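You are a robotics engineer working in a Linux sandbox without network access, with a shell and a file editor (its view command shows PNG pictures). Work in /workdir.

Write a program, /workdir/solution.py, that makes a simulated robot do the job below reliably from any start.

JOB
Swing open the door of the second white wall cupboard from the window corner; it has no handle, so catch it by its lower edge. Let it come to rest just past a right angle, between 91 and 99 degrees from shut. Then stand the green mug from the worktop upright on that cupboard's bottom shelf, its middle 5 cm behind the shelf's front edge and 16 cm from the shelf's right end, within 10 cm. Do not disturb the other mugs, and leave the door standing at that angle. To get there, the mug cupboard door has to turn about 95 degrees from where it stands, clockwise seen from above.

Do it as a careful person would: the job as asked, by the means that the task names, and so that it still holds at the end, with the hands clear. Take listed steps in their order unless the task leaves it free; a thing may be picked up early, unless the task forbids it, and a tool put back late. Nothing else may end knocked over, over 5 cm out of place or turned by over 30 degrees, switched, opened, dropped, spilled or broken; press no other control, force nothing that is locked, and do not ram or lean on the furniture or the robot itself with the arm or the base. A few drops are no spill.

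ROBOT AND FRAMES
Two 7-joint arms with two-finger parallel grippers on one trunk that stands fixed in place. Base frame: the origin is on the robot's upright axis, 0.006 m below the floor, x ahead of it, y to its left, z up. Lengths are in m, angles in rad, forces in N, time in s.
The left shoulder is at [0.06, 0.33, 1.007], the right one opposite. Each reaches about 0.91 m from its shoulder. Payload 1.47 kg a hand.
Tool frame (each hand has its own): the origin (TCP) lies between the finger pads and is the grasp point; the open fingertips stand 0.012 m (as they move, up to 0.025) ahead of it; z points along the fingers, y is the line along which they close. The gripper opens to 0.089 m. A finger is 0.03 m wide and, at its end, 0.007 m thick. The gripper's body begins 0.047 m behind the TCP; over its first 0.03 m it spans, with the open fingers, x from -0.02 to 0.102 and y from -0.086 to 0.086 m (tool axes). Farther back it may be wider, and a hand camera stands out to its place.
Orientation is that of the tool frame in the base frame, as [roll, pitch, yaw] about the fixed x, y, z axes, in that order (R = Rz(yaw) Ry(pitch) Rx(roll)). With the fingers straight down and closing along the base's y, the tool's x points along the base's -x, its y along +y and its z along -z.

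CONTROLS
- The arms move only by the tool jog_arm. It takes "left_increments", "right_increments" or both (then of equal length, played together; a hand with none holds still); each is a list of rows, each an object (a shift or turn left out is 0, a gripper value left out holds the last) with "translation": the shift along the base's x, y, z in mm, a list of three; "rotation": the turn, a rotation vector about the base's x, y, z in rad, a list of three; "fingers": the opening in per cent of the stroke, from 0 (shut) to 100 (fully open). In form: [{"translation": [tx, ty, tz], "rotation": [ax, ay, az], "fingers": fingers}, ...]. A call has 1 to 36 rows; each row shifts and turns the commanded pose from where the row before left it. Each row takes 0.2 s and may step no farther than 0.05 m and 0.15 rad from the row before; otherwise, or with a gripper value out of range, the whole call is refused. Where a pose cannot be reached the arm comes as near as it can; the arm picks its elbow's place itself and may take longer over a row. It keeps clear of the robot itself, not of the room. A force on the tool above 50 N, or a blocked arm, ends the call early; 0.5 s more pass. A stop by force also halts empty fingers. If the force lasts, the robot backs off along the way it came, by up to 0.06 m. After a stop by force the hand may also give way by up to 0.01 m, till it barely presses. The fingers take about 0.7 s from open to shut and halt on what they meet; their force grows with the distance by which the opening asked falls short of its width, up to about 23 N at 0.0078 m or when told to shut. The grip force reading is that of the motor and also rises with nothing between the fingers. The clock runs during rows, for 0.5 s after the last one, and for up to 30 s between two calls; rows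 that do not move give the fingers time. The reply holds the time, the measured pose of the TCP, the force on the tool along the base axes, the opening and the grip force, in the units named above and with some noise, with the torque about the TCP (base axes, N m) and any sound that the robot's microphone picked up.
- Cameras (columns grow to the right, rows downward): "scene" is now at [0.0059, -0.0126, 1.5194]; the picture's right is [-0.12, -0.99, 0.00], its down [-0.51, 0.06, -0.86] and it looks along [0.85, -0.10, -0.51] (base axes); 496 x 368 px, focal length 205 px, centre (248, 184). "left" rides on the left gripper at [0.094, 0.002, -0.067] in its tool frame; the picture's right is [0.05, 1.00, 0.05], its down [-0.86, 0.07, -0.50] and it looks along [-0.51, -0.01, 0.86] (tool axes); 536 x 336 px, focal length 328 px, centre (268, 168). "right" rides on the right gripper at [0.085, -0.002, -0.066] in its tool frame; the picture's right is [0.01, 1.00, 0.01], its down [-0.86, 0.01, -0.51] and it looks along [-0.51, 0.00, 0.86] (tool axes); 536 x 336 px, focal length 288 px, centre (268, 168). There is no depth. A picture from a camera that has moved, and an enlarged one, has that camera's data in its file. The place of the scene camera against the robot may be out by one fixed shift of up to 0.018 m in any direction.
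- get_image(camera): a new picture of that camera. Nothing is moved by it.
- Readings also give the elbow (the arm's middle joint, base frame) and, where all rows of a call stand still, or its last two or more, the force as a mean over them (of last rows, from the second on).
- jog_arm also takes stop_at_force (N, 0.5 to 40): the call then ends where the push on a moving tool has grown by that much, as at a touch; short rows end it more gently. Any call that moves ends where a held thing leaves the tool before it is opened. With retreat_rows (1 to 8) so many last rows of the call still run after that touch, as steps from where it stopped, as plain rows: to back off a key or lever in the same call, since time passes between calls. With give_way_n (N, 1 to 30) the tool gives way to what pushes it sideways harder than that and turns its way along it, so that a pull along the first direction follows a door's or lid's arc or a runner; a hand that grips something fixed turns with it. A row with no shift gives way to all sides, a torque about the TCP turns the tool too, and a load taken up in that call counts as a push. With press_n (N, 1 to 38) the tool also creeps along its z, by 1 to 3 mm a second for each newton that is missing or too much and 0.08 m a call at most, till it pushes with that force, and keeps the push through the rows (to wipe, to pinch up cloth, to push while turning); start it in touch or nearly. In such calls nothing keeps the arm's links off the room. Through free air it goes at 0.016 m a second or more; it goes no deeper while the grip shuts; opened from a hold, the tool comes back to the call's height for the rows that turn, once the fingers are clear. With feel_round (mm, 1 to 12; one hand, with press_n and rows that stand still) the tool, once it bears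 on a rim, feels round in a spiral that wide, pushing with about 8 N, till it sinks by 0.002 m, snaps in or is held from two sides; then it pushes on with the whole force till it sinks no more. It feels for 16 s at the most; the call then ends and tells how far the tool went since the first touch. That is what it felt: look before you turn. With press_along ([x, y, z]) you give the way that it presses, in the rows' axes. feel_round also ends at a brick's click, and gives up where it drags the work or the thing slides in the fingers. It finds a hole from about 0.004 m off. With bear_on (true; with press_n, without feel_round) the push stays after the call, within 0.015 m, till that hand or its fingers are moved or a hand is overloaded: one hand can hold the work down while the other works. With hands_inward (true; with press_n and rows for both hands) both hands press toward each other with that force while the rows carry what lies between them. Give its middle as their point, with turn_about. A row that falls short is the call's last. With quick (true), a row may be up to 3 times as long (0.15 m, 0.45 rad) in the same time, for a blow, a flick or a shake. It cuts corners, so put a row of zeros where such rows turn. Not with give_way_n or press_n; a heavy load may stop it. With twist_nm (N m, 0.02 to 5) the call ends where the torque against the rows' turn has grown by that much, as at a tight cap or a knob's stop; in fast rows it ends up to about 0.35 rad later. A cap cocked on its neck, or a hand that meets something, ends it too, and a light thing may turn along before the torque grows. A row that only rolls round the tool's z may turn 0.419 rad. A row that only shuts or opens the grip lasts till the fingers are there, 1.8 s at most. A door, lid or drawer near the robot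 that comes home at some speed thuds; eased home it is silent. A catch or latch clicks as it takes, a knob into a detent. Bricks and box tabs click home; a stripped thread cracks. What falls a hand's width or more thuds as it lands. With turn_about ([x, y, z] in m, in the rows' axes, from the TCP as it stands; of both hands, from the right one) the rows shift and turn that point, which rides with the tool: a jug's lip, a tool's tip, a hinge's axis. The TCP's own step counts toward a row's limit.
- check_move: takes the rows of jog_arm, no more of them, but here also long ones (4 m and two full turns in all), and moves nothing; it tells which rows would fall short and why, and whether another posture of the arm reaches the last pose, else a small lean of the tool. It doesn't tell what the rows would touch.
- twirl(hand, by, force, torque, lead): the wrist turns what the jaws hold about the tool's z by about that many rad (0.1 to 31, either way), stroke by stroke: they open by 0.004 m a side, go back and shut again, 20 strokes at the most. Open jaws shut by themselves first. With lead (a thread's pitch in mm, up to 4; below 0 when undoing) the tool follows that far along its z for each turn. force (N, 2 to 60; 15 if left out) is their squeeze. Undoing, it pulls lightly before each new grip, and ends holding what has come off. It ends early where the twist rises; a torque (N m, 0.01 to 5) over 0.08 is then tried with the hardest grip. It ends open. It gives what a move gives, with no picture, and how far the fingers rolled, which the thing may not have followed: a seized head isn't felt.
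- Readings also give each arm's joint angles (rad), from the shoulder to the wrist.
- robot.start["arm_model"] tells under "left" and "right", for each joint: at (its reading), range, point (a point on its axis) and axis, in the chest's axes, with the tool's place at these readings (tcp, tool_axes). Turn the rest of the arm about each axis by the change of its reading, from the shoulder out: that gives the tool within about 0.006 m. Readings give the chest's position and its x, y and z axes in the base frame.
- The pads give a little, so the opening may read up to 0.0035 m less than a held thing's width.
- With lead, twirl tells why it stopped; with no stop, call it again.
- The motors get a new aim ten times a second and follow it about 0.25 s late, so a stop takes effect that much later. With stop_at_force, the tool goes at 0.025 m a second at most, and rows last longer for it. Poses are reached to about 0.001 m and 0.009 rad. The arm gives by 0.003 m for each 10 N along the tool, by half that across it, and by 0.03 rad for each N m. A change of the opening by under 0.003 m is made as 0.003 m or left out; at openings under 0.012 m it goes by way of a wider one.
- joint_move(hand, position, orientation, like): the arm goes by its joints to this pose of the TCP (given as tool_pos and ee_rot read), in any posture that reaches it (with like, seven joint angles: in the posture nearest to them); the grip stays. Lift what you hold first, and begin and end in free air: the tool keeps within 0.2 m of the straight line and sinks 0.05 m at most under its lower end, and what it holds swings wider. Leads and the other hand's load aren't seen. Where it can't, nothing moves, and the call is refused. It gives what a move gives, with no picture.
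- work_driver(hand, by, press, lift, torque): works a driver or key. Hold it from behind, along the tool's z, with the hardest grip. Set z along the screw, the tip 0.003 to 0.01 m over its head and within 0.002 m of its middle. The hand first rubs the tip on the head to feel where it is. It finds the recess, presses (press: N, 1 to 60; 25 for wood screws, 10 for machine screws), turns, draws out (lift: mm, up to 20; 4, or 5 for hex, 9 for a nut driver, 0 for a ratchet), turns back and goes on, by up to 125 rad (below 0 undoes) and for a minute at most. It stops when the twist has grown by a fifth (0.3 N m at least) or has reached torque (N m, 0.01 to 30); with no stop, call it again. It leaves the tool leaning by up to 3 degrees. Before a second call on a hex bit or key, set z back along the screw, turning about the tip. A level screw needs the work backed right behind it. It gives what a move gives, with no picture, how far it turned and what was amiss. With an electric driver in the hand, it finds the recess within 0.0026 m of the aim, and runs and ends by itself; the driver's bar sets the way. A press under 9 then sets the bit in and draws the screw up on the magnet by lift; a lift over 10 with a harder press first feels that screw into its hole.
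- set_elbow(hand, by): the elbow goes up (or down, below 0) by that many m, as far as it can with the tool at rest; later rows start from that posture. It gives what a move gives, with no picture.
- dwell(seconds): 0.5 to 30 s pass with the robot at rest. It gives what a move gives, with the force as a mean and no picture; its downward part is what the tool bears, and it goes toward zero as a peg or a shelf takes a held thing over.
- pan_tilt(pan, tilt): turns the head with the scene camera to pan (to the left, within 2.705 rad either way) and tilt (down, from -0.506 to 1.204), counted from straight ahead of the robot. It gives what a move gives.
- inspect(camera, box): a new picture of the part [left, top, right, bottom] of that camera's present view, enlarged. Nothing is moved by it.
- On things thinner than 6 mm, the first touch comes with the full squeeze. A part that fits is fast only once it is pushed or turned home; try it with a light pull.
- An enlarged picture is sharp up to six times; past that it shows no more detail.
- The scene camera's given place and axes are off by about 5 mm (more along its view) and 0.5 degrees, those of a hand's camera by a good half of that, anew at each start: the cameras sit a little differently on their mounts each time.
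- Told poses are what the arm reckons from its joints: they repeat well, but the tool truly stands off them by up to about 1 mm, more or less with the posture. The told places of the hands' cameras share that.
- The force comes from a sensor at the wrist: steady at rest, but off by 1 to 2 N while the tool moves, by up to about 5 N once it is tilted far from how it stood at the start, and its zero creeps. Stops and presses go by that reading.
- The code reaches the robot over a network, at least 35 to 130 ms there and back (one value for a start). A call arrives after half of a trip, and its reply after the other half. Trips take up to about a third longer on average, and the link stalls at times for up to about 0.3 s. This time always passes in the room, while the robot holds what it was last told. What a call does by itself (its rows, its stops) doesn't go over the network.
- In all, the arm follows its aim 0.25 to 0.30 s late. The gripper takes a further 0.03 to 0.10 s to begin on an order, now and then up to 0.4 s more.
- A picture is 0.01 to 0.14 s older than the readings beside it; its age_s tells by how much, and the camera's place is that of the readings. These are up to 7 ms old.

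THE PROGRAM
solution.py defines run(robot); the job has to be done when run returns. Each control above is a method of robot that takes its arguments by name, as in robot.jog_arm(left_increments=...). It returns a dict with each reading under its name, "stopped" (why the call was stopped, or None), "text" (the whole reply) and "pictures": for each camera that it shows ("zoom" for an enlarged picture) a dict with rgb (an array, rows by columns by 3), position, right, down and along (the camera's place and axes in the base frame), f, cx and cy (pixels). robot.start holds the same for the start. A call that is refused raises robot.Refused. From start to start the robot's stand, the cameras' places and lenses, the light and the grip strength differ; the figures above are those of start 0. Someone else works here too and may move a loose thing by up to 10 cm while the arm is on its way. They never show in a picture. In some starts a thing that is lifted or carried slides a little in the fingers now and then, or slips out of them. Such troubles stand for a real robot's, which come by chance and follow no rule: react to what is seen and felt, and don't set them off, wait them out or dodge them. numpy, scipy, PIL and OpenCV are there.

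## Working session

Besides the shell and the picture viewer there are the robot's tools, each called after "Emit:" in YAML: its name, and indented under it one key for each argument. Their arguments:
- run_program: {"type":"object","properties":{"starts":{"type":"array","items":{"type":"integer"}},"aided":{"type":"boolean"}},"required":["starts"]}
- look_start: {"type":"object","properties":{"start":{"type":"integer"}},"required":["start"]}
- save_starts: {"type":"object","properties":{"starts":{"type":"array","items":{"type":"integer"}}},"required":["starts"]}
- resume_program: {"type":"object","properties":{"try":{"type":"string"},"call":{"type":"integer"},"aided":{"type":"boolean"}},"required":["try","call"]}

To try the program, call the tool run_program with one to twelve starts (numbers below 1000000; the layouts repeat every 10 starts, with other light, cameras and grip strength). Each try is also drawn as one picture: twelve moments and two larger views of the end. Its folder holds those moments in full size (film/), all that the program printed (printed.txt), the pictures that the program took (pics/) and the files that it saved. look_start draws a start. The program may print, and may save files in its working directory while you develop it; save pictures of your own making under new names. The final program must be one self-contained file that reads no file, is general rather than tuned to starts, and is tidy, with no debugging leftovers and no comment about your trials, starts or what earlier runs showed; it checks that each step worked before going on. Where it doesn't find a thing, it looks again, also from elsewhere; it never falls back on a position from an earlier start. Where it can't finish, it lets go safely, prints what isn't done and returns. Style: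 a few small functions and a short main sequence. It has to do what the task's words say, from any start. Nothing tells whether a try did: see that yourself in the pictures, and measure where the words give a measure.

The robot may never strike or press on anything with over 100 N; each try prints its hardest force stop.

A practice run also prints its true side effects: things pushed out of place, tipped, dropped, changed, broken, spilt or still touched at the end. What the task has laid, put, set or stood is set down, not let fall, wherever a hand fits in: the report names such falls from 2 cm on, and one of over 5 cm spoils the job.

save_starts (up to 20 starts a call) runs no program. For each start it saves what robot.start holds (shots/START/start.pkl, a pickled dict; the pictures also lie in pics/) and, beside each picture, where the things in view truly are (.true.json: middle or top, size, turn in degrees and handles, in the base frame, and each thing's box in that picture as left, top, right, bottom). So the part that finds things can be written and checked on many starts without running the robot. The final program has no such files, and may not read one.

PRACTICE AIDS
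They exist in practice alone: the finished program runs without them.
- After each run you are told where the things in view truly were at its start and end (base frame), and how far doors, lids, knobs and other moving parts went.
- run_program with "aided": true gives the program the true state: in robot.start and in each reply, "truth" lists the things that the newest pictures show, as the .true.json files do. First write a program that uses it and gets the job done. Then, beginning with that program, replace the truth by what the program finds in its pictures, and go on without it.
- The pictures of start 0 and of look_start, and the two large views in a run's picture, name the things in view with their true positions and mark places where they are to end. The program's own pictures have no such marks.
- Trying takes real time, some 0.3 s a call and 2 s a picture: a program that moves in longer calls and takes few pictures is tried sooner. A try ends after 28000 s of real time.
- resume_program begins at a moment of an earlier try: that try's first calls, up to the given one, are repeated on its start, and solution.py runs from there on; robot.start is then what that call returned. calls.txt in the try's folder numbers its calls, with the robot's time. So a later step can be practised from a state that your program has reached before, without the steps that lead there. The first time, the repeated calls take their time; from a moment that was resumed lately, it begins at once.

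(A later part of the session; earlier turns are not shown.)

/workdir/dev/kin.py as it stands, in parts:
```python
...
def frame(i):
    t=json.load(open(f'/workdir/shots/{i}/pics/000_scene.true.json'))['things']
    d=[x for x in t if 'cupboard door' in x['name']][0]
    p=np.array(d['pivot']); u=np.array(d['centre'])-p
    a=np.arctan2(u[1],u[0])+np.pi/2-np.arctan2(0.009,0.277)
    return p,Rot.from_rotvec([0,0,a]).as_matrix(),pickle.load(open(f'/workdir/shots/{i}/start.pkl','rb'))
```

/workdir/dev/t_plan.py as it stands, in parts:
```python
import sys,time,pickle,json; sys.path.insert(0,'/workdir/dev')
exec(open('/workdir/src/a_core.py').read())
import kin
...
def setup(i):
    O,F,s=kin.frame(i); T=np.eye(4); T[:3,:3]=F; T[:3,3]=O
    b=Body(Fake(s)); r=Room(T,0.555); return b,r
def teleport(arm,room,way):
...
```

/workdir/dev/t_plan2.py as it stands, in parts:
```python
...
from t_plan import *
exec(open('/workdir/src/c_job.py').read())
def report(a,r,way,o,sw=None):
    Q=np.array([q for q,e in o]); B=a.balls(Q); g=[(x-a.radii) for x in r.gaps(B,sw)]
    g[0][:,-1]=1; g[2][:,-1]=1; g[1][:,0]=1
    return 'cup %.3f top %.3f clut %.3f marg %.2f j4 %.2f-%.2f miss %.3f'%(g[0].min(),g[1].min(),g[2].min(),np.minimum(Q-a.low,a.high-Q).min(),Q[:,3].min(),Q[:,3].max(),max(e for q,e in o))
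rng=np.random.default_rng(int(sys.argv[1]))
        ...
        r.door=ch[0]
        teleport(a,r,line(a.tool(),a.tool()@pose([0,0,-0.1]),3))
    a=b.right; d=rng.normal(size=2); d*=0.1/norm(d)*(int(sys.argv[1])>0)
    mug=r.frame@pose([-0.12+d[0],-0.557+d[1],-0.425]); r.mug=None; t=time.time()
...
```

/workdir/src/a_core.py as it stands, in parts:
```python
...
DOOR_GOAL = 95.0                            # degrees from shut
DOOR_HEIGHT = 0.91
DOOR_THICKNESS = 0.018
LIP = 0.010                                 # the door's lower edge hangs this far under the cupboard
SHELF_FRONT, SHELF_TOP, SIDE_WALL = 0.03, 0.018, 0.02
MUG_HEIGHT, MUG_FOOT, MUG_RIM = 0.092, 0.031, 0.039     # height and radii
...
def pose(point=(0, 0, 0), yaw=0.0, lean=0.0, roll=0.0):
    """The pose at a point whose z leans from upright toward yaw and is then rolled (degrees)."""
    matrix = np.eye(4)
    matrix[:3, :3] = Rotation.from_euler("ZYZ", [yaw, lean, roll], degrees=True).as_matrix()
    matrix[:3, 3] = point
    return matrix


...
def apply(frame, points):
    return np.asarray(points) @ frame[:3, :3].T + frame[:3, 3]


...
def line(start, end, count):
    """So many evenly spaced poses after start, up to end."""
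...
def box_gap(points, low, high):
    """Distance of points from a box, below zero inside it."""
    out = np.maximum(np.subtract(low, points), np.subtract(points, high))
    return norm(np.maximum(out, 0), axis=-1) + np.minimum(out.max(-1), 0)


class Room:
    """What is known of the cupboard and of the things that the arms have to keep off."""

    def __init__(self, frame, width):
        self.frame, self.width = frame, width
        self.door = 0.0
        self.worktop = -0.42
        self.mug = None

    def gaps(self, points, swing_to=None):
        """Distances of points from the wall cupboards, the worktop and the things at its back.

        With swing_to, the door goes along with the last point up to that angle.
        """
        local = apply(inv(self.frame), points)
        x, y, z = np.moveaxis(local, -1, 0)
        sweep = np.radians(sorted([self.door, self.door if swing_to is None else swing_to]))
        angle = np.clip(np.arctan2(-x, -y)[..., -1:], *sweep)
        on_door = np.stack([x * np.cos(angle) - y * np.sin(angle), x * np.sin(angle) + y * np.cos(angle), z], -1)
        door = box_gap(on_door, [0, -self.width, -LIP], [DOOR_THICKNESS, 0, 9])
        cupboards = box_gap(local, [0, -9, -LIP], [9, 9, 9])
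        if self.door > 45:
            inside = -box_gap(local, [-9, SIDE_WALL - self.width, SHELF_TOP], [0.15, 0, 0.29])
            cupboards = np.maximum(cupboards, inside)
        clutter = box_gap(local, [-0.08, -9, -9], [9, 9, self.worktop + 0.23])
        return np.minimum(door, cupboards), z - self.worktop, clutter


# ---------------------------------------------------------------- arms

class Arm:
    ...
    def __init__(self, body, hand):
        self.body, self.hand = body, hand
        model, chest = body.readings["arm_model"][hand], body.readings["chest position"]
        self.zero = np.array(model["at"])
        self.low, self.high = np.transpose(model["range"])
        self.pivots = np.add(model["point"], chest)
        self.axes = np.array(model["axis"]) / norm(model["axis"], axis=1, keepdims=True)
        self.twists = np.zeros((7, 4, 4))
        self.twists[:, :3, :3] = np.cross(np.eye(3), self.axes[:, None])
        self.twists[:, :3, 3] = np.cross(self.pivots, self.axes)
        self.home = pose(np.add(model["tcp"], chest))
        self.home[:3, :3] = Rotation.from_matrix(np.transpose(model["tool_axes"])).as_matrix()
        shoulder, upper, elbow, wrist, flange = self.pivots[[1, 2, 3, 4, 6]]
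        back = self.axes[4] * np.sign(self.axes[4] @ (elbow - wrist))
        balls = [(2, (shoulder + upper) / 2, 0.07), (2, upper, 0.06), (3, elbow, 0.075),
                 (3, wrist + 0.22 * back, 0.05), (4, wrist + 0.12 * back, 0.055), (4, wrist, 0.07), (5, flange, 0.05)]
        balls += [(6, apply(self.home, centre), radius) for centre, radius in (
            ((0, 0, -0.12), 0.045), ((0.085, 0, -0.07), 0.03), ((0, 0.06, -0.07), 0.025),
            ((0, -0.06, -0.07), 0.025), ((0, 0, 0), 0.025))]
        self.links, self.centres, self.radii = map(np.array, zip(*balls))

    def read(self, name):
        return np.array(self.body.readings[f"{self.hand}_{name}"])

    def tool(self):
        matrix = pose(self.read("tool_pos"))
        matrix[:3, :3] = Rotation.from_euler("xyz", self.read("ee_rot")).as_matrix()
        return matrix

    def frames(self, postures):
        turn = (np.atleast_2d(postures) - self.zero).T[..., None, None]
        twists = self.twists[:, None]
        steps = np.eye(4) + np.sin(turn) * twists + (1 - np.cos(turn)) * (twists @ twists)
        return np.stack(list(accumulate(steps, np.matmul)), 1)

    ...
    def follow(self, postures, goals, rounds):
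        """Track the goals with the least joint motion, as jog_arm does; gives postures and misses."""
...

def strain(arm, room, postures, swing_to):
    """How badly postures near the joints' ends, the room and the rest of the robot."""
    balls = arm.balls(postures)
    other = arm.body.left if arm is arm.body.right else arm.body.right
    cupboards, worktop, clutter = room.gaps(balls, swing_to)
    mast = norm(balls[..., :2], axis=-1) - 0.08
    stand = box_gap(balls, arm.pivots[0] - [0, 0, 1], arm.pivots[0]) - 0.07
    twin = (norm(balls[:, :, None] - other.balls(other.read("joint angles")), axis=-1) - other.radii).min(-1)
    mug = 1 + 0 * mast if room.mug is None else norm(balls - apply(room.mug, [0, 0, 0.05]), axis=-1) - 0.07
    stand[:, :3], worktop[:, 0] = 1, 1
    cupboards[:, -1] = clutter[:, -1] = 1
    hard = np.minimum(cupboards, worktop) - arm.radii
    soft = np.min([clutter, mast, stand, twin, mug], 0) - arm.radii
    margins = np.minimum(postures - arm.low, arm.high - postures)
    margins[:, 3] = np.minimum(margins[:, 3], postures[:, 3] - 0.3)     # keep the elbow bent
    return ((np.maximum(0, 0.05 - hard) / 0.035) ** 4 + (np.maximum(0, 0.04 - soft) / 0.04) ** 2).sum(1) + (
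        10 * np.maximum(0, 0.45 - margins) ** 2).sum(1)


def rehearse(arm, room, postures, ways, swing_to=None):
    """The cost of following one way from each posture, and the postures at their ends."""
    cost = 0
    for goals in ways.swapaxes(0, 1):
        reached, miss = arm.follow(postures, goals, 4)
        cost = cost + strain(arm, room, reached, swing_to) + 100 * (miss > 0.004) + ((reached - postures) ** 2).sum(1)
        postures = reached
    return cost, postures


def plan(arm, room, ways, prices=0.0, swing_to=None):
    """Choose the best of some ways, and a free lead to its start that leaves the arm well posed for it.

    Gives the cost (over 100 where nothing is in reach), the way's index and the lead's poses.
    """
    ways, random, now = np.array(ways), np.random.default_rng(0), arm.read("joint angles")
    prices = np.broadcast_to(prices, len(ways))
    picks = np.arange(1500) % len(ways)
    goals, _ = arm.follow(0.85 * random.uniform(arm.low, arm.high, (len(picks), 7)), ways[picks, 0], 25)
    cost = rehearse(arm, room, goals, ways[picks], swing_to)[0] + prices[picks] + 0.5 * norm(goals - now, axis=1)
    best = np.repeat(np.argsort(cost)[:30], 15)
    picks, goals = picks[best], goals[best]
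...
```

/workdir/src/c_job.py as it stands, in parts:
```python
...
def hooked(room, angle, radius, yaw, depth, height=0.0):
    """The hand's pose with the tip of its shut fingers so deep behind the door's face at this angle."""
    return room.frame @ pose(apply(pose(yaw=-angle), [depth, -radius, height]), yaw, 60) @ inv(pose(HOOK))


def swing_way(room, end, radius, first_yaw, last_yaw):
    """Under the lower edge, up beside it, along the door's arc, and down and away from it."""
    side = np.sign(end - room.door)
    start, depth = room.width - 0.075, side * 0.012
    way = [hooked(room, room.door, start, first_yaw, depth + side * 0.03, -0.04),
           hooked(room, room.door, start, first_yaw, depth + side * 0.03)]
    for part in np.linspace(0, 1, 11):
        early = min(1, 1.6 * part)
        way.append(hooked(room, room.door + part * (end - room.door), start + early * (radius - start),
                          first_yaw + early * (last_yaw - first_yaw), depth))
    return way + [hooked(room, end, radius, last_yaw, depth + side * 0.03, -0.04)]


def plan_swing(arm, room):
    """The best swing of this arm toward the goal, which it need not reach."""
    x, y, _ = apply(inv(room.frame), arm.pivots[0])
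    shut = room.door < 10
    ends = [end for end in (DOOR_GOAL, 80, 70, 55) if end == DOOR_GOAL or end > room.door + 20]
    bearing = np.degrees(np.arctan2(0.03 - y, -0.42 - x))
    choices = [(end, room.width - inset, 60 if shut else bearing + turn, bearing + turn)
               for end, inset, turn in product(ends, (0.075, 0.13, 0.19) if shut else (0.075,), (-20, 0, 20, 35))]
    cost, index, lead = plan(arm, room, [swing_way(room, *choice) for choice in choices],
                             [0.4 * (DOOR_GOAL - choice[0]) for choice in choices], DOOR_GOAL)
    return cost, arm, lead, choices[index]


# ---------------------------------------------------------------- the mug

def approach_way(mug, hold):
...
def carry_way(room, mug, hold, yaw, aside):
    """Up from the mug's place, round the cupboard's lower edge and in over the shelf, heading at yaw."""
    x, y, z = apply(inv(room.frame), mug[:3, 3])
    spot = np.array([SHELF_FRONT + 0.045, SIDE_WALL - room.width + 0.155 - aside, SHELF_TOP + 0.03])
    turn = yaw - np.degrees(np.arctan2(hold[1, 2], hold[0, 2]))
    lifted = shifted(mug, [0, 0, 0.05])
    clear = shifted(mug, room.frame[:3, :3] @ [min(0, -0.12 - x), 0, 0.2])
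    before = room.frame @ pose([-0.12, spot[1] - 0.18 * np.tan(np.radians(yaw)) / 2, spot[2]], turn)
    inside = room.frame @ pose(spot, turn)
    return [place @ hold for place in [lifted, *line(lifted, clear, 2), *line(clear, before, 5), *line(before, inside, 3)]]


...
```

```bash
cd /workdir; for i in 3 5 9; do echo == $i; cut -c1-220 runs/013_start$i/log.txt; done; cut -c1-300 runs/013_start3/calls.txt; for i in 4 8; do echo == $i; grep -v '^[0-9]* True None' runs/013_start$i/log.txt | grep -v '^ \[' | cut -c1-200; done
```

```text
== 3
swing right 14.638267436105373 (95.0, 0.42500000000000004, 60, np.float64(103.74966181488753))
Traceback (most recent call last):
  File "solution.py", line 459, in run
    try: _run(robot)
         ~~~~^^^^^^^
  File "solution.py", line 371, in run
    swing(body, room)
    ~~~~~^^^^^^^^^^^^
  File "solution.py", line 347, in swing
    raise Unfinished("no hand gets under the door")
<run_path>.Unfinished: no hand gets under the door
== 5
swing right 21.148173526609558 (80, 0.42500000000000004, 60, np.float64(110.12987251987686))
touch 0.0006903810567664426
door 79.9
swing right 2.307264732088461 (95.0, 0.48000000000000004, np.float64(125.12987251987686), np.float64(125.12987251987686))
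door 95.2
Traceback (most recent call last):
  File "solution.py", line 459, in run
    try: _run(robot)
         ~~~~^^^^^^^
  File "solution.py", line 378, in run
    cost, lead, hold, way = plan_grasp(arm, room, mug)
                            ~~~~~~~~~~^^^^^^^^^^^^^^^^
  File "solution.py", line 327, in plan_grasp
    ways.append(approach_way(mug, hold) + carry_way(room, mug, hold, yaw, aside))
                ~~~~~~~~~~~~^^^^^^^^^^^
  File "solution.py", line 306, in approach_way
    return [shifted(mug @ hold @ pose((0, 0, -0.1)), [0, 0, 0.05]), mug @ hold @ pose((0, 0, -0.065)), mug @ hold]
                    ~~~~^~~~~~
ValueError: matmul: Input operand 0 does not have enough dimensions (has 0, gufunc core with signature (n?,k),(k,m?)->(n?,m?) requires 1)
== 9
swing right 13.89535354413854 (95.0, 0.36500000000000005, 60, np.float64(120.58770912252574))
touch -9.618943233480337e-06
door 95.2
Traceback (most recent call last):
  File "solution.py", line 459, in run
    try: _run(robot)
         ~~~~^^^^^^^
  File "solution.py", line 378, in run
    cost, lead, hold, way = plan_grasp(arm, room, mug)
                            ~~~~~~~~~~^^^^^^^^^^^^^^^^
  File "solution.py", line 327, in plan_grasp
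    ways.append(approach_way(mug, hold) + carry_way(room, mug, hold, yaw, aside))
                ~~~~~~~~~~~~^^^^^^^^^^^
  File "solution.py", line 306, in approach_way
    return [shifted(mug @ hold @ pose((0, 0, -0.1)), [0, 0, 0.05]), mug @ hold @ pose((0, 0, -0.065)), mug @ hold]
                    ~~~~^~~~~~
ValueError: matmul: Input operand 0 does not have enough dimensions (has 0, gufunc core with signature (n?,k),(k,m?)->(n?,m?) requires 1)
1 1.3 s pan_tilt
2 1.4 s get_image
3 3.0 s jog_arm
4 11.2 s jog_arm
5 14.4 s jog_arm
6 14.5 s get_image
7 15.7 s pan_tilt
8 15.8 s get_image
9 17.3 s pan_tilt
10 17.3 s get_image
11 20.3 s jog_arm
12 28.1 s jog_arm
13 30.9 s jog_arm
== 4
swing right 14.903368956060811 (95.0, 0.42500000000000004, 60, np.float64(116.51280156723122))
touch 0.00029038105676670867
door 95.0
grasp 2.0773419605082104 [[ 0.172 -0.643  0.746 -0.003]
True
hover ([0.069, -0.702, 0.958], -92.0, 0, [0.912, 1.004]) [-0.059  0.079  0.152]
moved 0.09211450118350706 [[ 0.995  0.1    0.    -0.165]
grasp 1.290351405163776 [[ 0.215 -0.819  0.532 -0.002]
True
hover ([0.069, -0.702, 0.958], -92.0, 0, [0.912, 1.004]) [-0.06  -0.016  0.14 ]
moved 0.0 [[ 0.995  0.1    0.    -0.165]
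True
near ([0.069, -0.702, 0.958], -92.0, 0, [0.912, 1.004]) [-0.013 -0.016  0.087]
True
round ([0.069, -0.702, 0.958], -92.0, 0, [0.912, 1.004]) [-0.013 -0.016  0.021]
width 0.0779 27.9
shut ([0.068, -0.702, 0.958], -93.0, 0, [0.912, 1.005]) [-0.013 -0.015  0.022]
carry0 ([0.068, -0.702, 1.008], -93.0, 0, [0.961, 1.054]) [-0.012 -0.015  0.022]
carry2 ([0.068, -0.701, 1.155], -95.0, 0, [1.108, 1.201]) [-0.017 -0.014  0.023]
carry7 ([0.346, -0.722, 1.426], -35.0, 0, [1.38, 1.472]) [-0.016 -0.015  0.023]
carry10 ([0.358, -0.915, 1.426], -34.0, 1, [1.38, 1.473]) [-0.017 -0.015  0.023]
False [ 3.5  1.  -2.9]
down ([0.358, -0.916, 1.402], -34.0, 0, [1.355, 1.448]) [-0.016 -0.014  0.023]
after ([0.358, -0.915, 1.401], -34.0, 0, [1.355, 1.447]) [-0.017 -0.014  0.173]
== 8
swing right 13.361859049450906 (95.0, 0.36500000000000005, 60, np.float64(123.08413836190626))
touch 0.00019038105676649764
door 95.0
grasp 1.7133047335058564 [[ 0.172 -0.643  0.746 -0.003]
True
hover ([0.278, -0.683, 0.963], -84.0, 0, [0.917, 1.009]) [-0.066 -0.06   0.128]
moved 0.048014758567114284 [[ 1.    -0.025  0.    -0.095]
grasp 1.0529486580625618 [[ 0.211 -0.342  0.916 -0.004]
True
hover ([0.302, -0.695, 0.963], -83.0, 0, [0.917, 1.009]) [-0.062 -0.033  0.143]
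moved 0.026548246874117352 [[ 0.999 -0.042  0.    -0.081]
grasp 1.595024015163787 [[ 0.211 -0.342  0.916 -0.004]
True
hover ([0.302, -0.695, 0.963], -83.0, 0, [0.917, 1.009]) [-0.062 -0.007  0.137]
moved 0.0 [[ 0.999 -0.042  0.    -0.081]
True
near ([0.302, -0.695, 0.963], -83.0, 0, [0.917, 1.009]) [-0.015 -0.006  0.092]
True
round ([0.302, -0.695, 0.963], -83.0, 0, [0.917, 1.009]) [-0.014 -0.007  0.025]
width 0.0784 22.6
shut ([0.301, -0.695, 0.963], -83.0, 0, [0.917, 1.009]) [-0.014 -0.006  0.026]
carry0 ([0.302, -0.694, 1.013], -84.0, 1, [0.967, 1.06]) [-0.015 -0.006  0.026]
carry2 ([0.298, -0.655, 1.163], -84.0, 1, [1.116, 1.209]) [-0.014 -0.006  0.025]
carry7 ([0.418, -0.645, 1.434], -66.0, 0, [1.387, 1.48]) [-0.014 -0.007  0.026]
carry10 ([0.433, -0.839, 1.434], -66.0, 0, [1.388, 1.481]) [-0.015 -0.006  0.026]
False [ 0.1 -1.9 -0.8]
down ([0.433, -0.839, 1.406], -66.0, 0, [1.36, 1.452]) [-0.014 -0.007  0.026]
after ([0.433, -0.839, 1.406], -66.0, 0, [1.36, 1.452]) [-0.014 -0.007  0.175]
```

View /workdir/runs/013_start3/film.png

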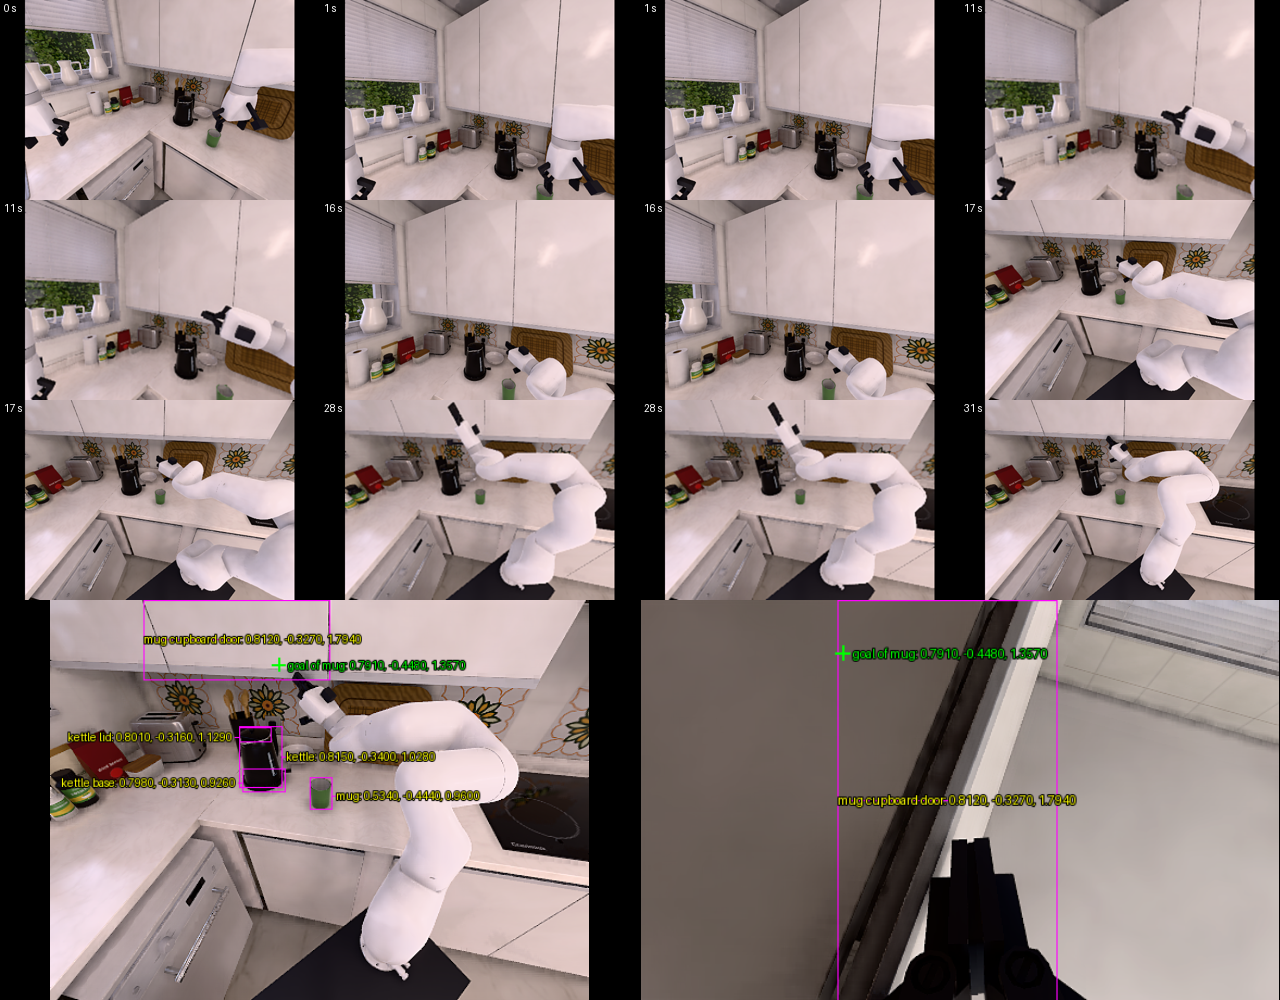

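```bash
cd /workdir; python - <<'E'
s=open('src/a_core.py').read()
a=s.index('class Room:'); b=s.index('# ---------------------------------------------------------------- arms')
s=s[:a]+'''class Room:
    """The cupboard's frame, its door's angle and the worktop's height in that frame."""

    def __init__(self, frame):
        self.frame, self.door, self.worktop = frame, 0.0, -0.42

    def gaps(self, points, swing_to):
        """Distances of points from the wall cupboards, the worktop, and tall and low things on it.

        The door goes along with the last of each set of points, up to the angle swing_to.
        """
        local = apply(inv(self.frame), points)
        x, y, z = np.moveaxis(local, -1, 0)
        angle = np.clip(np.arctan2(-x, -y)[..., -1:], *np.radians(sorted([self.door, swing_to])))
        on_door = np.stack([x * np.cos(angle) - y * np.sin(angle), x * np.sin(angle) + y * np.cos(angle), z], -1)
        door = box_gap(on_door, [0, -DOOR_WIDTH, -LIP], [0.02, 0, 9])
        cupboards = box_gap(local, [0, -9, -LIP], [9, 9, 9])
        if self.door > 45:
            cupboards = np.maximum(cupboards, -box_gap(local, [-9, SHELF_END, SHELF_TOP], [0.2, 0, 0.29]))
        tall = box_gap(local, [-0.08, -9, -9], [9, 9, self.worktop + 0.23])
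        low = box_gap(local, [-0.26, -9, -9], [9, 9, self.worktop + 0.1])
        return np.minimum(door, cupboards), z - self.worktop, tall, low


'''+s[b:]
s=s.replace('''DOOR_HEIGHT = 0.91
DOOR_THICKNESS = 0.018
''','''DOOR_WIDTH, DOOR_HEIGHT = 0.555, 0.91
''').replace("SHELF_FRONT, SHELF_TOP, SIDE_WALL = 0.03, 0.018, 0.02","SHELF_FRONT, SHELF_TOP, SHELF_END = 0.03, 0.018, 0.02 - DOOR_WIDTH")
s=s.replace("((0, 0, 0), 0.025))]","((0, 0, 0), 0.045))]")
a=s.index('def strain(')
s=s[:a]+'''def strain(arm, room, postures, swing_to):
    """How badly postures near the joints' ends, the room and the rest of the robot.

    swing_to is None on free ways; at work it is the door's last angle, and the fingers may touch.
    """
    balls = arm.balls(postures)
    other = arm.body.left if arm is arm.body.right else arm.body.right
    cupboards, worktop, tall, low = room.gaps(balls, room.door if swing_to is None else swing_to)
    mast = norm(balls[..., :2], axis=-1) - 0.08
    stand = box_gap(balls, arm.pivots[0] - [0, 0, 1], arm.pivots[0]) - 0.07
    twin = (norm(balls[:, :, None] - other.balls(other.read("joint angles")), axis=-1) - other.radii).min(-1)
    stand[:, :3] = worktop[:, 0] = 1
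    if swing_to is not None:
        cupboards[:, -1] = worktop[:, -1] = tall[:, -1] = low[:, -6:] = 1
    hard = np.minimum(cupboards, worktop) - arm.radii
    soft = np.min([tall, low, mast, stand, twin], 0) - arm.radii
    margins = np.minimum(postures - arm.low, arm.high - postures)
    margins[:, 3] = np.minimum(margins[:, 3], postures[:, 3] - 0.3)     # keep the elbow bent
    return ((np.maximum(0, 0.05 - hard) / 0.03) ** 4 + (np.maximum(0, 0.04 - soft) / 0.04) ** 2).sum(1) + (
        10 * np.maximum(0, 0.45 - margins) ** 2).sum(1)


def rehearse(arm, room, postures, ways, swing_to=None):
    """The cost of following one way from each posture, and the postures at their ends."""
    cost = 0
    for goals in ways.swapaxes(0, 1):
        reached, miss = arm.follow(postures, goals, 4)
        cost = cost + strain(arm, room, reached, swing_to) + 100 * (miss > 0.004) + ((reached - postures) ** 2).sum(1)
        postures = reached
    return cost, postures


def plan(arm, room, ways, prices=0.0, swing_to=None):
    """Choose the best of some ways, and a free lead to its start that leaves the arm well posed for it.

    Gives the cost (over 100 where nothing will do), the way's index and the lead's poses.
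    """
    ways, random, now = np.array(ways), np.random.default_rng(0), arm.read("joint angles")
    prices, swing_to = np.broadcast_to(prices, len(ways)), swing_to or room.door
    picks = np.arange(2000) % len(ways)
    seeds = 0.85 * random.uniform(arm.low, arm.high, (len(picks), 7))
    seeds[:len(ways)] = now
    goals, _ = arm.follow(seeds, ways[picks, 0], 25)
    cost = rehearse(arm, room, goals, ways[picks], swing_to)[0] + prices[picks] + 0.5 * norm(goals - now, axis=1)
    best = np.repeat(np.argsort(cost)[:40], 15)
    picks, goals = picks[best], goals[best]
    bows = random.normal(size=goals.shape) * np.tile(np.linspace(0, 0.7, 15), 40)[:, None]
    leads = np.stack([arm.frames(now + part * (goals - now) + np.sin(np.pi * part) * bows)[:, -1] @ arm.home
                      for part in np.linspace(0, 1, 26)[1:]], 1)
    leads[:, -1] = ways[picks, 0]
    cost, arrived = rehearse(arm, room, np.tile(now, (len(leads), 1)), leads)
    cost += norm(np.diff(leads[..., :3, 3], axis=1), axis=2).sum(1) + prices[picks]
    cost += rehearse(arm, room, arrived, ways[picks], swing_to)[0]
    return cost.min(), picks[cost.argmin()], list(leads[cost.argmin()])
'''
open('src/a_core.py','w').write(s)

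s=open('src/c_job.py').read()
a=s.index('def swing_way('); b=s.index('# ---------------------------------------------------------------- the mug')
s=s[:a]+'''def swing_way(room, end, radius, first_yaw, last_yaw):
    """From free air under the lower edge, up beside it, along the door's arc, and down away from it."""
    side, first_radius = np.sign(end - room.door), DOOR_WIDTH - 0.075
    first = [hooked(room, room.door, first_radius, first_yaw, *spot)
             for spot in ((0.045 * side, -0.09), (-0.04, -0.04), (0.045 * side, -0.035), (0.045 * side, 0))]
    if room.door == 0:
        first[0] = room.frame @ pose((-0.15, -DOOR_WIDTH - 0.03, -0.09), 42, 78)     # looks up at the door's corner
    else:
        first[1] = first[0]
    arc = [hooked(room, room.door + part * (end - room.door), first_radius + early * (radius - first_radius),
                  first_yaw + early * (last_yaw - first_yaw), 0.012 * side)
           for part, early in zip(np.linspace(0, 1, 11), np.minimum(1, np.linspace(0, 1.6, 11)))]
    return first + arc + [hooked(room, end, radius, last_yaw, 0.05 * side, height) for height in (-0.02, -0.1)]


def plan_swing(arm, room):
    """The best swing of this arm toward the goal, which it need not reach."""
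    x, y, _ = apply(inv(room.frame), arm.pivots[0])
    bearing, shut = np.degrees(np.arctan2(0.03 - y, -0.42 - x)), room.door == 0
    ends = [end for end in (DOOR_GOAL, 80, 65) if end == DOOR_GOAL or end > room.door + 20]
    choices = [(end, DOOR_WIDTH - inset, 60 if shut else bearing + turn, bearing + turn)
               for end, inset, turn in product(ends, (0.075, 0.13, 0.19) if shut else (0.075,), (-20, 0, 20, 35))]
    cost, index, lead = plan(arm, room, [swing_way(room, *choice) for choice in choices],
                             [DOOR_GOAL - choice[0] for choice in choices], DOOR_GOAL)
    return cost, arm, lead, choices[index]


'''+s[b:]
s=s.replace("SIDE_WALL - room.width","SHELF_END")
open('src/c_job.py','w').write(s)
s=open('dev/t_plan.py').read().replace("Room(T,0.555)","Room(T)"); open('dev/t_plan.py','w').write(s)
s=open('dev/t_plan2.py').read().replace("r.gaps(B,sw)]","r.gaps(B,sw or r.door)]").replace("g[0][:,-1]=1; g[2][:,-1]=1; g[1][:,0]=1","g[1][:,0]=1\n    if sw: g[0][:,-1]=1; g[2][:,-1]=1")
s=s.replace("        teleport(a,r,line(a.tool(),a.tool()@pose([0,0,-0.1]),3))\n","").replace("return 'cup","return 'len %.2f '%norm(np.diff(np.array(way)[:,:3,3],axis=0),axis=1).sum()+'cup")
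open('dev/t_plan2.py','w').write(s)
E
python dev/t_plan2.py 0
```

```text
0 right 27.6 [ 80.     0.48  60.   118.23] 3.7 
     lead len 0.69 cup 0.125 top 0.202 clut 0.077 marg 0.35 j4 1.72-2.51 miss 0.000 
     way  len 1.08 cup 0.025 top 0.156 clut -0.014 marg 0.35 j4 1.46-2.51 miss 0.000
0 left 50.1 [95.    0.48 14.49 14.49] 3.7 
     lead len 1.50 cup 0.039 top 0.123 clut 0.360 marg 0.19 j4 1.72-2.56 miss 0.000 
     way  len 0.37 cup 0.026 top 0.156 clut 0.386 marg 0.16 j4 2.13-2.56 miss 0.000
  mug [ 0. -0.] 11.0 turn -20 tilt 5 yaw 28 y -0.382 1.7 
     lead len 1.02 cup 0.160 top 0.074 clut 0.092 marg 0.69 j4 1.54-2.34 miss 0.000 
     way  len 0.83 cup 0.026 top 0.015 clut -0.001 marg 0.56 j4 0.78-2.37 miss 0.000
1 right 14.8 [ 95.     0.37  60.   117.82] 3.8 
     lead len 0.51 cup 0.125 top 0.087 clut 0.073 marg 0.39 j4 1.76-2.77 miss 0.000 
     way  len 1.08 cup 0.025 top 0.031 clut -0.014 marg 0.39 j4 1.81-2.77 miss 0.000
  mug [0. 0.] 6.7 turn -40 tilt 22 yaw 15 y -0.381 1.8 
     lead len 0.63 cup 0.030 top 0.104 clut 0.060 marg 0.54 j4 1.55-2.62 miss 0.000 
     way  len 0.84 cup 0.040 top 0.016 clut -0.002 marg 0.39 j4 1.23-2.77 miss 0.000
2 right 13.9 [ 95.     0.48  60.   117.24] 3.7 
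     lead len 0.54 cup 0.123 top 0.108 clut 0.066 marg 0.46 j4 1.77-2.70 miss 0.000 
     way  len 1.20 cup 0.025 top 0.108 clut -0.014 marg 0.46 j4 1.93-2.70 miss 0.000
  mug [-0.  0.] 5.8 turn -40 tilt 22 yaw 15 y -0.381 1.7 
     lead len 0.93 cup 0.053 top 0.104 clut 0.069 marg 0.57 j4 1.89-2.59 miss 0.000 
     way  len 0.84 cup 0.040 top 0.016 clut -0.002 marg 0.44 j4 1.18-2.71 miss 0.000
3 right 14.5 [ 95.     0.37  60.   103.75] 3.7 
     lead len 0.75 cup 0.114 top 0.092 clut 0.077 marg 0.34 j4 1.75-2.54 miss 0.000 
     way  len 1.08 cup 0.025 top 0.156 clut -0.014 marg 0.34 j4 0.73-2.54 miss 0.000
  mug [0. 0.] 6.8 turn -20 tilt 13 yaw 28 y -0.382 1.8 
     lead len 1.31 cup 0.047 top 0.088 clut 0.056 marg 0.54 j4 1.02-2.41 miss 0.000 
     way  len 0.83 cup 0.027 top 0.016 clut -0.001 marg 0.64 j4 0.73-2.45 miss 0.000
4 right 13.4 [ 95.     0.37  60.   116.51] 3.7 
     lead len 0.79 cup 0.066 top 0.041 clut 0.057 marg 0.49 j4 1.74-2.50 miss 0.000 
     way  len 1.08 cup 0.025 top 0.041 clut -0.014 marg 0.49 j4 1.71-2.50 miss 0.000
  mug [-0. -0.] 6.8 turn -40 tilt 22 yaw 28 y -0.382 1.8 
     lead len 0.83 cup 0.047 top 0.104 clut 0.043 marg 0.58 j4 1.61-2.58 miss 0.000 
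     way  len 0.84 cup 0.029 top 0.016 clut -0.002 marg 0.48 j4 1.13-2.68 miss 0.000
5 right 60.1 [ 95.     0.37  60.   125.13] 3.8 
     lead len 1.05 cup 0.125 top 0.028 clut 0.077 marg 0.20 j4 1.15-2.96 miss 0.000 
     way  len 1.08 cup 0.025 top 0.028 clut -0.014 marg 0.20 j4 1.94-2.96 miss 0.000
  mug [-0.  0.] 5.2 turn -40 tilt 22 yaw 15 y -0.381 1.8 
     lead len 0.85 cup 0.066 top 0.104 clut 0.069 marg 0.50 j4 1.94-2.66 miss 0.000 
     way  len 0.84 cup 0.040 top 0.016 clut -0.002 marg 0.25 j4 1.49-2.91 miss 0.000
6 right 13.3 [ 95.     0.37  60.   103.92] 3.8 
     lead len 0.36 cup 0.113 top 0.202 clut 0.058 marg 0.52 j4 1.78-2.64 miss 0.000 
     way  len 1.08 cup 0.025 top 0.156 clut -0.014 marg 0.43 j4 1.22-2.64 miss 0.000
  mug [-0. -0.] 5.5 turn -40 tilt 22 yaw 15 y -0.381 1.7 
     lead len 0.88 cup 0.063 top 0.104 clut 0.069 marg 0.65 j4 1.61-2.12 miss 0.000 
     way  len 0.84 cup 0.040 top 0.016 clut -0.002 marg 0.63 j4 0.58-2.32 miss 0.000
7 right 16.8 [ 95.     0.37  60.   103.94] 3.8 
     lead len 0.66 cup 0.114 top 0.073 clut 0.051 marg 0.40 j4 1.77-2.75 miss 0.000 
     way  len 1.08 cup 0.025 top 0.037 clut -0.014 marg 0.40 j4 2.07-2.75 miss 0.000
  mug [-0. -0.] 8.8 turn -40 tilt 13 yaw 0 y -0.380 1.7 
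     lead len 0.89 cup 0.042 top 0.088 clut 0.073 marg 0.36 j4 2.03-2.80 miss 0.000 
     way  len 0.85 cup 0.048 top 0.016 clut -0.002 marg 0.26 j4 1.45-2.90 miss 0.000
8 right 13.7 [ 95.     0.37  60.   108.08] 3.8 
     lead len 0.48 cup 0.111 top 0.083 clut 0.062 marg 0.48 j4 1.77-2.68 miss 0.000 
     way  len 1.08 cup 0.025 top 0.083 clut -0.014 marg 0.38 j4 1.62-2.68 miss 0.000
  mug [-0. -0.] 5.8 turn -40 tilt 22 yaw 28 y -0.382 1.8 
     lead len 0.87 cup 0.080 top 0.078 clut 0.069 marg 0.61 j4 1.81-2.35 miss 0.000 
     way  len 0.84 cup 0.029 top 0.016 clut -0.002 marg 0.57 j4 1.18-2.59 miss 0.000
9 right 31.3 [ 95.     0.43  60.   120.59] 3.8 
     lead len 0.63 cup 0.105 top 0.057 clut 0.047 marg 0.39 j4 1.77-2.77 miss 0.000 
     way  len 1.14 cup 0.025 top 0.028 clut -0.014 marg 0.39 j4 2.08-2.77 miss 0.000
  mug [0. 0.] 7.2 turn -55 tilt 22 yaw 15 y -0.381 1.7 
     lead len 0.70 cup 0.074 top 0.104 clut 0.050 marg 0.60 j4 2.23-2.56 miss 0.000 
     way  len 0.84 cup 0.040 top 0.016 clut -0.003 marg 0.40 j4 1.42-2.76 miss 0.000
```

```bash
cd /workdir; sed -i 's/pose((-0.15, -DOOR_WIDTH - 0.03, -0.09), 42, 78)/pose((-0.11, -DOOR_WIDTH - 0.045, -0.06), 60, 75)/' src/c_job.py; python dev/t_plan2.py 2
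```

```text
0 right 18.8 [ 95.     0.48  60.   103.23] 3.9 
     lead len 0.40 cup 0.047 top 0.230 clut 0.031 marg 0.60 j4 1.73-2.36 miss 0.000 
     way  len 1.19 cup 0.025 top -0.320 clut -0.053 marg 0.00 j4 -0.05-2.36 miss 1.928
  mug [ 0.034 -0.094] 5041.4 turn -0 tilt 5 yaw 28 y -0.422 1.7 
     lead len 3.92 cup 0.085 top -0.011 clut -0.163 marg 0.00 j4 -0.05-2.87 miss 3.106 
     way  len 0.86 cup 0.002 top -0.128 clut -0.035 marg 0.00 j4 0.93-2.87 miss 0.015
1 right 13.4 [ 95.     0.48  60.   117.82] 3.9 
     lead len 0.54 cup 0.076 top 0.152 clut 0.031 marg 0.61 j4 1.73-2.43 miss 0.000 
     way  len 1.19 cup 0.025 top 0.129 clut -0.014 marg 0.41 j4 2.00-2.75 miss 0.000
  mug [-0.017 -0.099] 7.3 turn -55 tilt 22 yaw 15 y -0.381 1.8 
     lead len 0.95 cup 0.047 top 0.104 clut 0.067 marg 0.24 j4 1.88-2.63 miss 0.000 
     way  len 0.90 cup 0.040 top 0.016 clut 0.014 marg 0.34 j4 1.23-2.81 miss 0.000
2 right 13.3 [ 95.     0.48  60.   117.24] 3.7 
     lead len 0.53 cup 0.076 top 0.204 clut 0.031 marg 0.65 j4 1.74-2.39 miss 0.000 
     way  len 1.19 cup 0.025 top 0.156 clut -0.014 marg 0.46 j4 1.93-2.70 miss 0.000
  mug [0.084 0.054] 23.8 turn -20 tilt 22 yaw -0 y -0.420 1.8 
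     lead len 1.12 cup 0.057 top 0.104 clut 0.001 marg 0.50 j4 1.72-2.66 miss 0.000 
     way  len 0.84 cup 0.030 top 0.016 clut -0.086 marg 0.47 j4 1.17-2.69 miss 0.000
3 right 13.4 [ 95.     0.37  60.   103.75] 3.8 
     lead len 0.37 cup 0.076 top 0.229 clut 0.031 marg 0.65 j4 1.75-2.44 miss 0.000 
     way  len 1.07 cup 0.025 top 0.155 clut -0.014 marg 0.40 j4 0.74-2.44 miss 0.000
  mug [-0.039  0.092] 6.9 turn -40 tilt 13 yaw 28 y -0.382 1.7 
     lead len 1.13 cup 0.043 top 0.088 clut 0.102 marg 0.48 j4 1.14-1.55 miss 0.000 
     way  len 0.81 cup 0.027 top 0.016 clut 0.037 marg 0.66 j4 0.75-1.83 miss 0.000
4 right 13.2 [ 95.     0.48  60.   116.51] 3.8 
     lead len 0.52 cup 0.076 top 0.157 clut 0.031 marg 0.62 j4 1.76-2.39 miss 0.000 
     way  len 1.19 cup 0.025 top 0.156 clut -0.014 marg 0.48 j4 1.90-2.68 miss 0.000
  mug [ 0.045 -0.089] 14.4 turn -40 tilt 22 yaw 28 y -0.382 1.7 
     lead len 1.10 cup 0.062 top 0.104 clut 0.024 marg 0.46 j4 1.83-2.70 miss 0.000 
     way  len 0.89 cup 0.029 top 0.016 clut -0.047 marg 0.40 j4 1.16-2.76 miss 0.000
5 right 16.4 [ 95.     0.37  60.   110.13] 3.8 
     lead len 0.46 cup 0.076 top 0.051 clut 0.031 marg 0.49 j4 1.77-2.65 miss 0.000 
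     way  len 1.07 cup 0.025 top 0.103 clut -0.014 marg 0.40 j4 2.03-2.76 miss 0.000
  mug [ 0.095 -0.03 ] 47.5 turn -40 tilt 22 yaw 15 y -0.381 1.8 
     lead len 1.06 cup 0.057 top 0.104 clut -0.026 marg 0.46 j4 1.91-2.69 miss 0.000 
     way  len 0.89 cup 0.040 top 0.016 clut -0.097 marg 0.37 j4 1.52-2.79 miss 0.000
6 right 13.0 [ 95.     0.37  60.   103.92] 3.8 
     lead len 0.31 cup 0.076 top 0.230 clut 0.031 marg 0.63 j4 1.73-2.50 miss 0.000 
     way  len 1.07 cup 0.025 top 0.156 clut -0.014 marg 0.37 j4 1.23-2.50 miss 0.000
  mug [-0.038 -0.092] 6.4 turn -55 tilt 22 yaw 15 y -0.381 1.7 
     lead len 0.91 cup 0.064 top 0.104 clut 0.089 marg 0.59 j4 1.63-2.18 miss 0.000 
     way  len 0.90 cup 0.040 top 0.016 clut 0.035 marg 0.63 j4 0.58-2.44 miss 0.000
7 right 13.4 [ 95.     0.37  60.   103.94] 3.8 
     lead len 0.53 cup 0.076 top 0.195 clut 0.027 marg 0.64 j4 1.76-2.38 miss 0.000 
     way  len 1.07 cup 0.025 top 0.156 clut -0.014 marg 0.48 j4 2.09-2.68 miss 0.000
  mug [ 0.098 -0.021] 33.8 turn -20 tilt 22 yaw 15 y -0.381 1.7 
     lead len 1.33 cup 0.078 top 0.041 clut -0.012 marg 0.24 j4 1.95-2.92 miss 0.000 
     way  len 0.88 cup 0.040 top 0.016 clut -0.099 marg 0.20 j4 1.30-2.96 miss 0.000
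8 right 13.6 [ 95.     0.37  60.   108.08] 3.7 
     lead len 0.39 cup 0.070 top 0.152 clut 0.031 marg 0.52 j4 1.74-2.64 miss 0.000 
     way  len 1.07 cup 0.025 top 0.152 clut -0.014 marg 0.42 j4 1.61-2.64 miss 0.000
  mug [ 0.067 -0.074] 15.9 turn -20 tilt 22 yaw 28 y -0.382 1.7 
     lead len 1.13 cup 0.048 top 0.104 clut 0.019 marg 0.28 j4 1.79-2.88 miss 0.000 
     way  len 0.89 cup 0.029 top 0.016 clut -0.068 marg 0.19 j4 1.27-2.96 miss 0.000
9 right 13.7 [ 95.     0.37  60.   105.59] 3.7 
     lead len 0.54 cup 0.075 top 0.062 clut 0.031 marg 0.58 j4 1.76-2.41 miss 0.000 
     way  len 1.07 cup 0.025 top 0.095 clut -0.014 marg 0.45 j4 2.14-2.71 miss 0.000
  mug [ 0.014 -0.099] 17.0 turn -55 tilt 22 yaw 0 y -0.420 1.7 
     lead len 1.35 cup 0.030 top 0.104 clut 0.036 marg 0.42 j4 1.89-2.74 miss 0.000 
     way  len 0.89 cup 0.030 top 0.016 clut -0.017 marg 0.27 j4 1.37-2.88 miss 0.000
```

```bash
cd /workdir; python - <<'E'
s=open('src/a_core.py').read()
s=s.replace("""    margins[:, 3] = np.minimum(margins[:, 3], postures[:, 3] - 0.3)     # keep the elbow bent
""","")
s=s.replace("""        self.low, self.high = np.transpose(model["range"])
""","""        self.low, self.high = np.transpose(model["range"])
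        self.low[3] = 0.45                  # the elbow stays a little bent
""")
s=s.replace("return np.minimum(door, cupboards), z - self.worktop, tall, low","return np.minimum(door, cupboards), z - self.worktop, np.minimum(tall, low)")
s=s.replace("the worktop, and tall and low things on it.","the worktop, and where things stand on it.")
s=s.replace("cupboards, worktop, tall, low = room","cupboards, worktop, things = room").replace("tall[:, -1] = low[:, -6:] = 1","1\n        things[:, -5:] = 1").replace("[tall, low, mast,","[things, mast,")
open('src/a_core.py','w').write(s)
s=open('src/c_job.py').read()
s=s.replace("(DOOR_GOAL, 80, 65)","(DOOR_GOAL, DOOR_GOAL - 1.5, 80, 65)").replace("[DOOR_GOAL - choice[0] for","[2 * (DOOR_GOAL - choice[0]) for")
open('src/c_job.py','w').write(s)
E
python dev/t_plan2.py 2 | cut -c1-110
```

```text
0 right 13.0 [ 93.5    0.48  60.   103.23] 3.8 
     lead len 0.59 cup 0.076 top 0.155 clut 0.031 marg 0.65 j4 1.78-2.44 miss 0.000 
     way  len 1.17 cup 0.025 top 0.156 clut -0.014 marg 0.24 j4 0.69-2.39 miss 0.000
0 left 88.2 [95.    0.48 14.49 14.49] 3.9 
     lead len 0.96 cup 0.036 top 0.087 clut 0.241 marg 0.41 j4 1.80-2.75 miss 0.000 
     way  len 0.26 cup 0.028 top 0.156 clut 0.238 marg 0.44 j4 2.14-2.41 miss 0.000
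  mug [ 0.034 -0.094] 29.5 turn -20 tilt 13 yaw 15 y -0.421 1.8 
     lead len 1.28 cup 0.050 top 0.088 clut -0.012 marg 0.57 j4 1.03-2.59 miss 0.000 
     way  len 0.87 cup 0.013 top 0.016 clut -0.084 marg 0.08 j4 0.53-2.62 miss 0.000
1 right 9.2 [ 95.     0.37  60.   102.82] 3.8 
     lead len 0.56 cup 0.076 top 0.196 clut 0.030 marg 0.63 j4 1.75-2.43 miss 0.000 
     way  len 1.07 cup 0.025 top 0.156 clut -0.014 marg 0.50 j4 2.01-2.63 miss 0.000
  mug [-0.017 -0.099] 12.3 turn -55 tilt 22 yaw 15 y -0.381 1.7 
     lead len 1.13 cup 0.050 top 0.104 clut 0.004 marg 0.47 j4 1.87-2.69 miss 0.000 
     way  len 0.90 cup 0.040 top 0.016 clut -0.084 marg 0.34 j4 1.32-2.82 miss 0.000
2 right 9.1 [ 95.     0.48  60.   117.24] 3.8 
     lead len 0.48 cup 0.076 top 0.191 clut 0.031 marg 0.62 j4 1.74-2.40 miss 0.000 
     way  len 1.19 cup 0.025 top 0.142 clut -0.014 marg 0.47 j4 1.93-2.69 miss 0.000
  mug [0.084 0.054] 11.1 turn -20 tilt 22 yaw 28 y -0.382 1.8 
     lead len 1.44 cup 0.094 top 0.035 clut 0.001 marg 0.50 j4 1.74-2.66 miss 0.000 
     way  len 0.84 cup 0.029 top 0.016 clut -0.086 marg 0.45 j4 1.10-2.71 miss 0.000
3 right 9.5 [ 95.     0.37  60.   103.75] 3.8 
     lead len 0.37 cup 0.076 top 0.229 clut 0.031 marg 0.65 j4 1.75-2.44 miss 0.000 
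     way  len 1.07 cup 0.025 top 0.155 clut -0.014 marg 0.29 j4 0.74-2.44 miss 0.000
  mug [-0.039  0.092] 10.0 turn 0 tilt 13 yaw 28 y -0.382 1.7 
     lead len 1.25 cup 0.057 top 0.088 clut -0.012 marg 0.57 j4 1.41-2.52 miss 0.000 
     way  len 0.81 cup 0.027 top 0.016 clut -0.084 marg 0.31 j4 0.76-2.52 miss 0.000
4 right 9.1 [ 95.     0.48  60.   116.51] 3.7 
     lead len 0.54 cup 0.076 top 0.187 clut 0.031 marg 0.61 j4 1.72-2.39 miss 0.000 
     way  len 1.19 cup 0.025 top 0.156 clut -0.014 marg 0.48 j4 1.90-2.68 miss 0.000
  mug [ 0.045 -0.089] 9.9 turn -40 tilt 22 yaw 15 y -0.381 1.7 
     lead len 0.97 cup 0.053 top 0.104 clut 0.004 marg 0.46 j4 1.90-2.70 miss 0.000 
     way  len 0.90 cup 0.040 top 0.016 clut -0.084 marg 0.40 j4 1.15-2.76 miss 0.000
5 right 11.4 [ 95.     0.37  60.   110.13] 3.9 
     lead len 0.61 cup 0.062 top 0.104 clut 0.031 marg 0.50 j4 1.75-2.65 miss 0.000 
     way  len 1.07 cup 0.025 top 0.081 clut -0.014 marg 0.41 j4 2.02-2.74 miss 0.000
  mug [ 0.095 -0.03 ] 16.2 turn -40 tilt 22 yaw 28 y -0.382 1.9 
     lead len 0.95 cup 0.048 top 0.104 clut -0.026 marg 0.47 j4 1.97-2.69 miss 0.000 
     way  len 0.88 cup 0.029 top 0.016 clut -0.097 marg 0.38 j4 1.52-2.78 miss 0.000
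6 right 8.8 [ 95.     0.48  60.   118.92] 4.0 
     lead len 0.48 cup 0.076 top 0.225 clut 0.031 marg 0.62 j4 1.77-2.51 miss 0.000 
     way  len 1.19 cup 0.025 top 0.153 clut -0.014 marg 0.53 j4 1.18-2.53 miss 0.000
  mug [-0.038 -0.092] 10.6 turn -40 tilt 22 yaw 15 y -0.381 1.8 
     lead len 0.78 cup 0.058 top 0.104 clut 0.004 marg 0.71 j4 1.49-2.45 miss 0.000 
     way  len 0.90 cup 0.040 top 0.016 clut -0.084 marg 0.13 j4 0.58-2.65 miss 0.000
7 right 9.2 [ 95.     0.37  60.   103.94] 4.0 
     lead len 0.52 cup 0.076 top 0.172 clut 0.031 marg 0.63 j4 1.73-2.39 miss 0.000 
     way  len 1.07 cup 0.025 top 0.137 clut -0.014 marg 0.49 j4 2.09-2.67 miss 0.000
  mug [ 0.098 -0.021] 18.6 turn -40 tilt 22 yaw 28 y -0.382 1.7 
     lead len 0.93 cup 0.045 top 0.104 clut -0.029 marg 0.53 j4 1.98-2.63 miss 0.000 
     way  len 0.88 cup 0.029 top 0.016 clut -0.100 marg 0.48 j4 1.34-2.68 miss 0.000
8 right 9.5 [ 95.     0.37  60.   108.08] 3.6 
     lead len 0.39 cup 0.065 top 0.149 clut 0.031 marg 0.52 j4 1.74-2.64 miss 0.000 
     way  len 1.07 cup 0.025 top 0.149 clut -0.014 marg 0.41 j4 1.61-2.64 miss 0.000
  mug [ 0.067 -0.074] 12.1 turn -40 tilt 22 yaw 0 y -0.380 1.7 
     lead len 1.24 cup 0.040 top 0.103 clut 0.002 marg 0.51 j4 1.86-2.56 miss 0.000 
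     way  len 0.91 cup 0.040 top 0.016 clut -0.084 marg 0.48 j4 0.97-2.68 miss 0.000
9 right 9.6 [ 95.     0.37  60.   105.59] 3.7 
     lead len 0.56 cup 0.062 top 0.136 clut 0.031 marg 0.64 j4 1.59-2.42 miss 0.000 
     way  len 1.07 cup 0.025 top 0.087 clut -0.014 marg 0.45 j4 2.14-2.71 miss 0.000
  mug [ 0.014 -0.099] 10.2 turn -55 tilt 22 yaw 15 y -0.381 1.7 
     lead len 1.07 cup 0.039 top 0.104 clut 0.004 marg 0.42 j4 1.92-2.74 miss 0.000 
     way  len 0.90 cup 0.040 top 0.016 clut -0.084 marg 0.27 j4 1.36-2.89 miss 0.000
```

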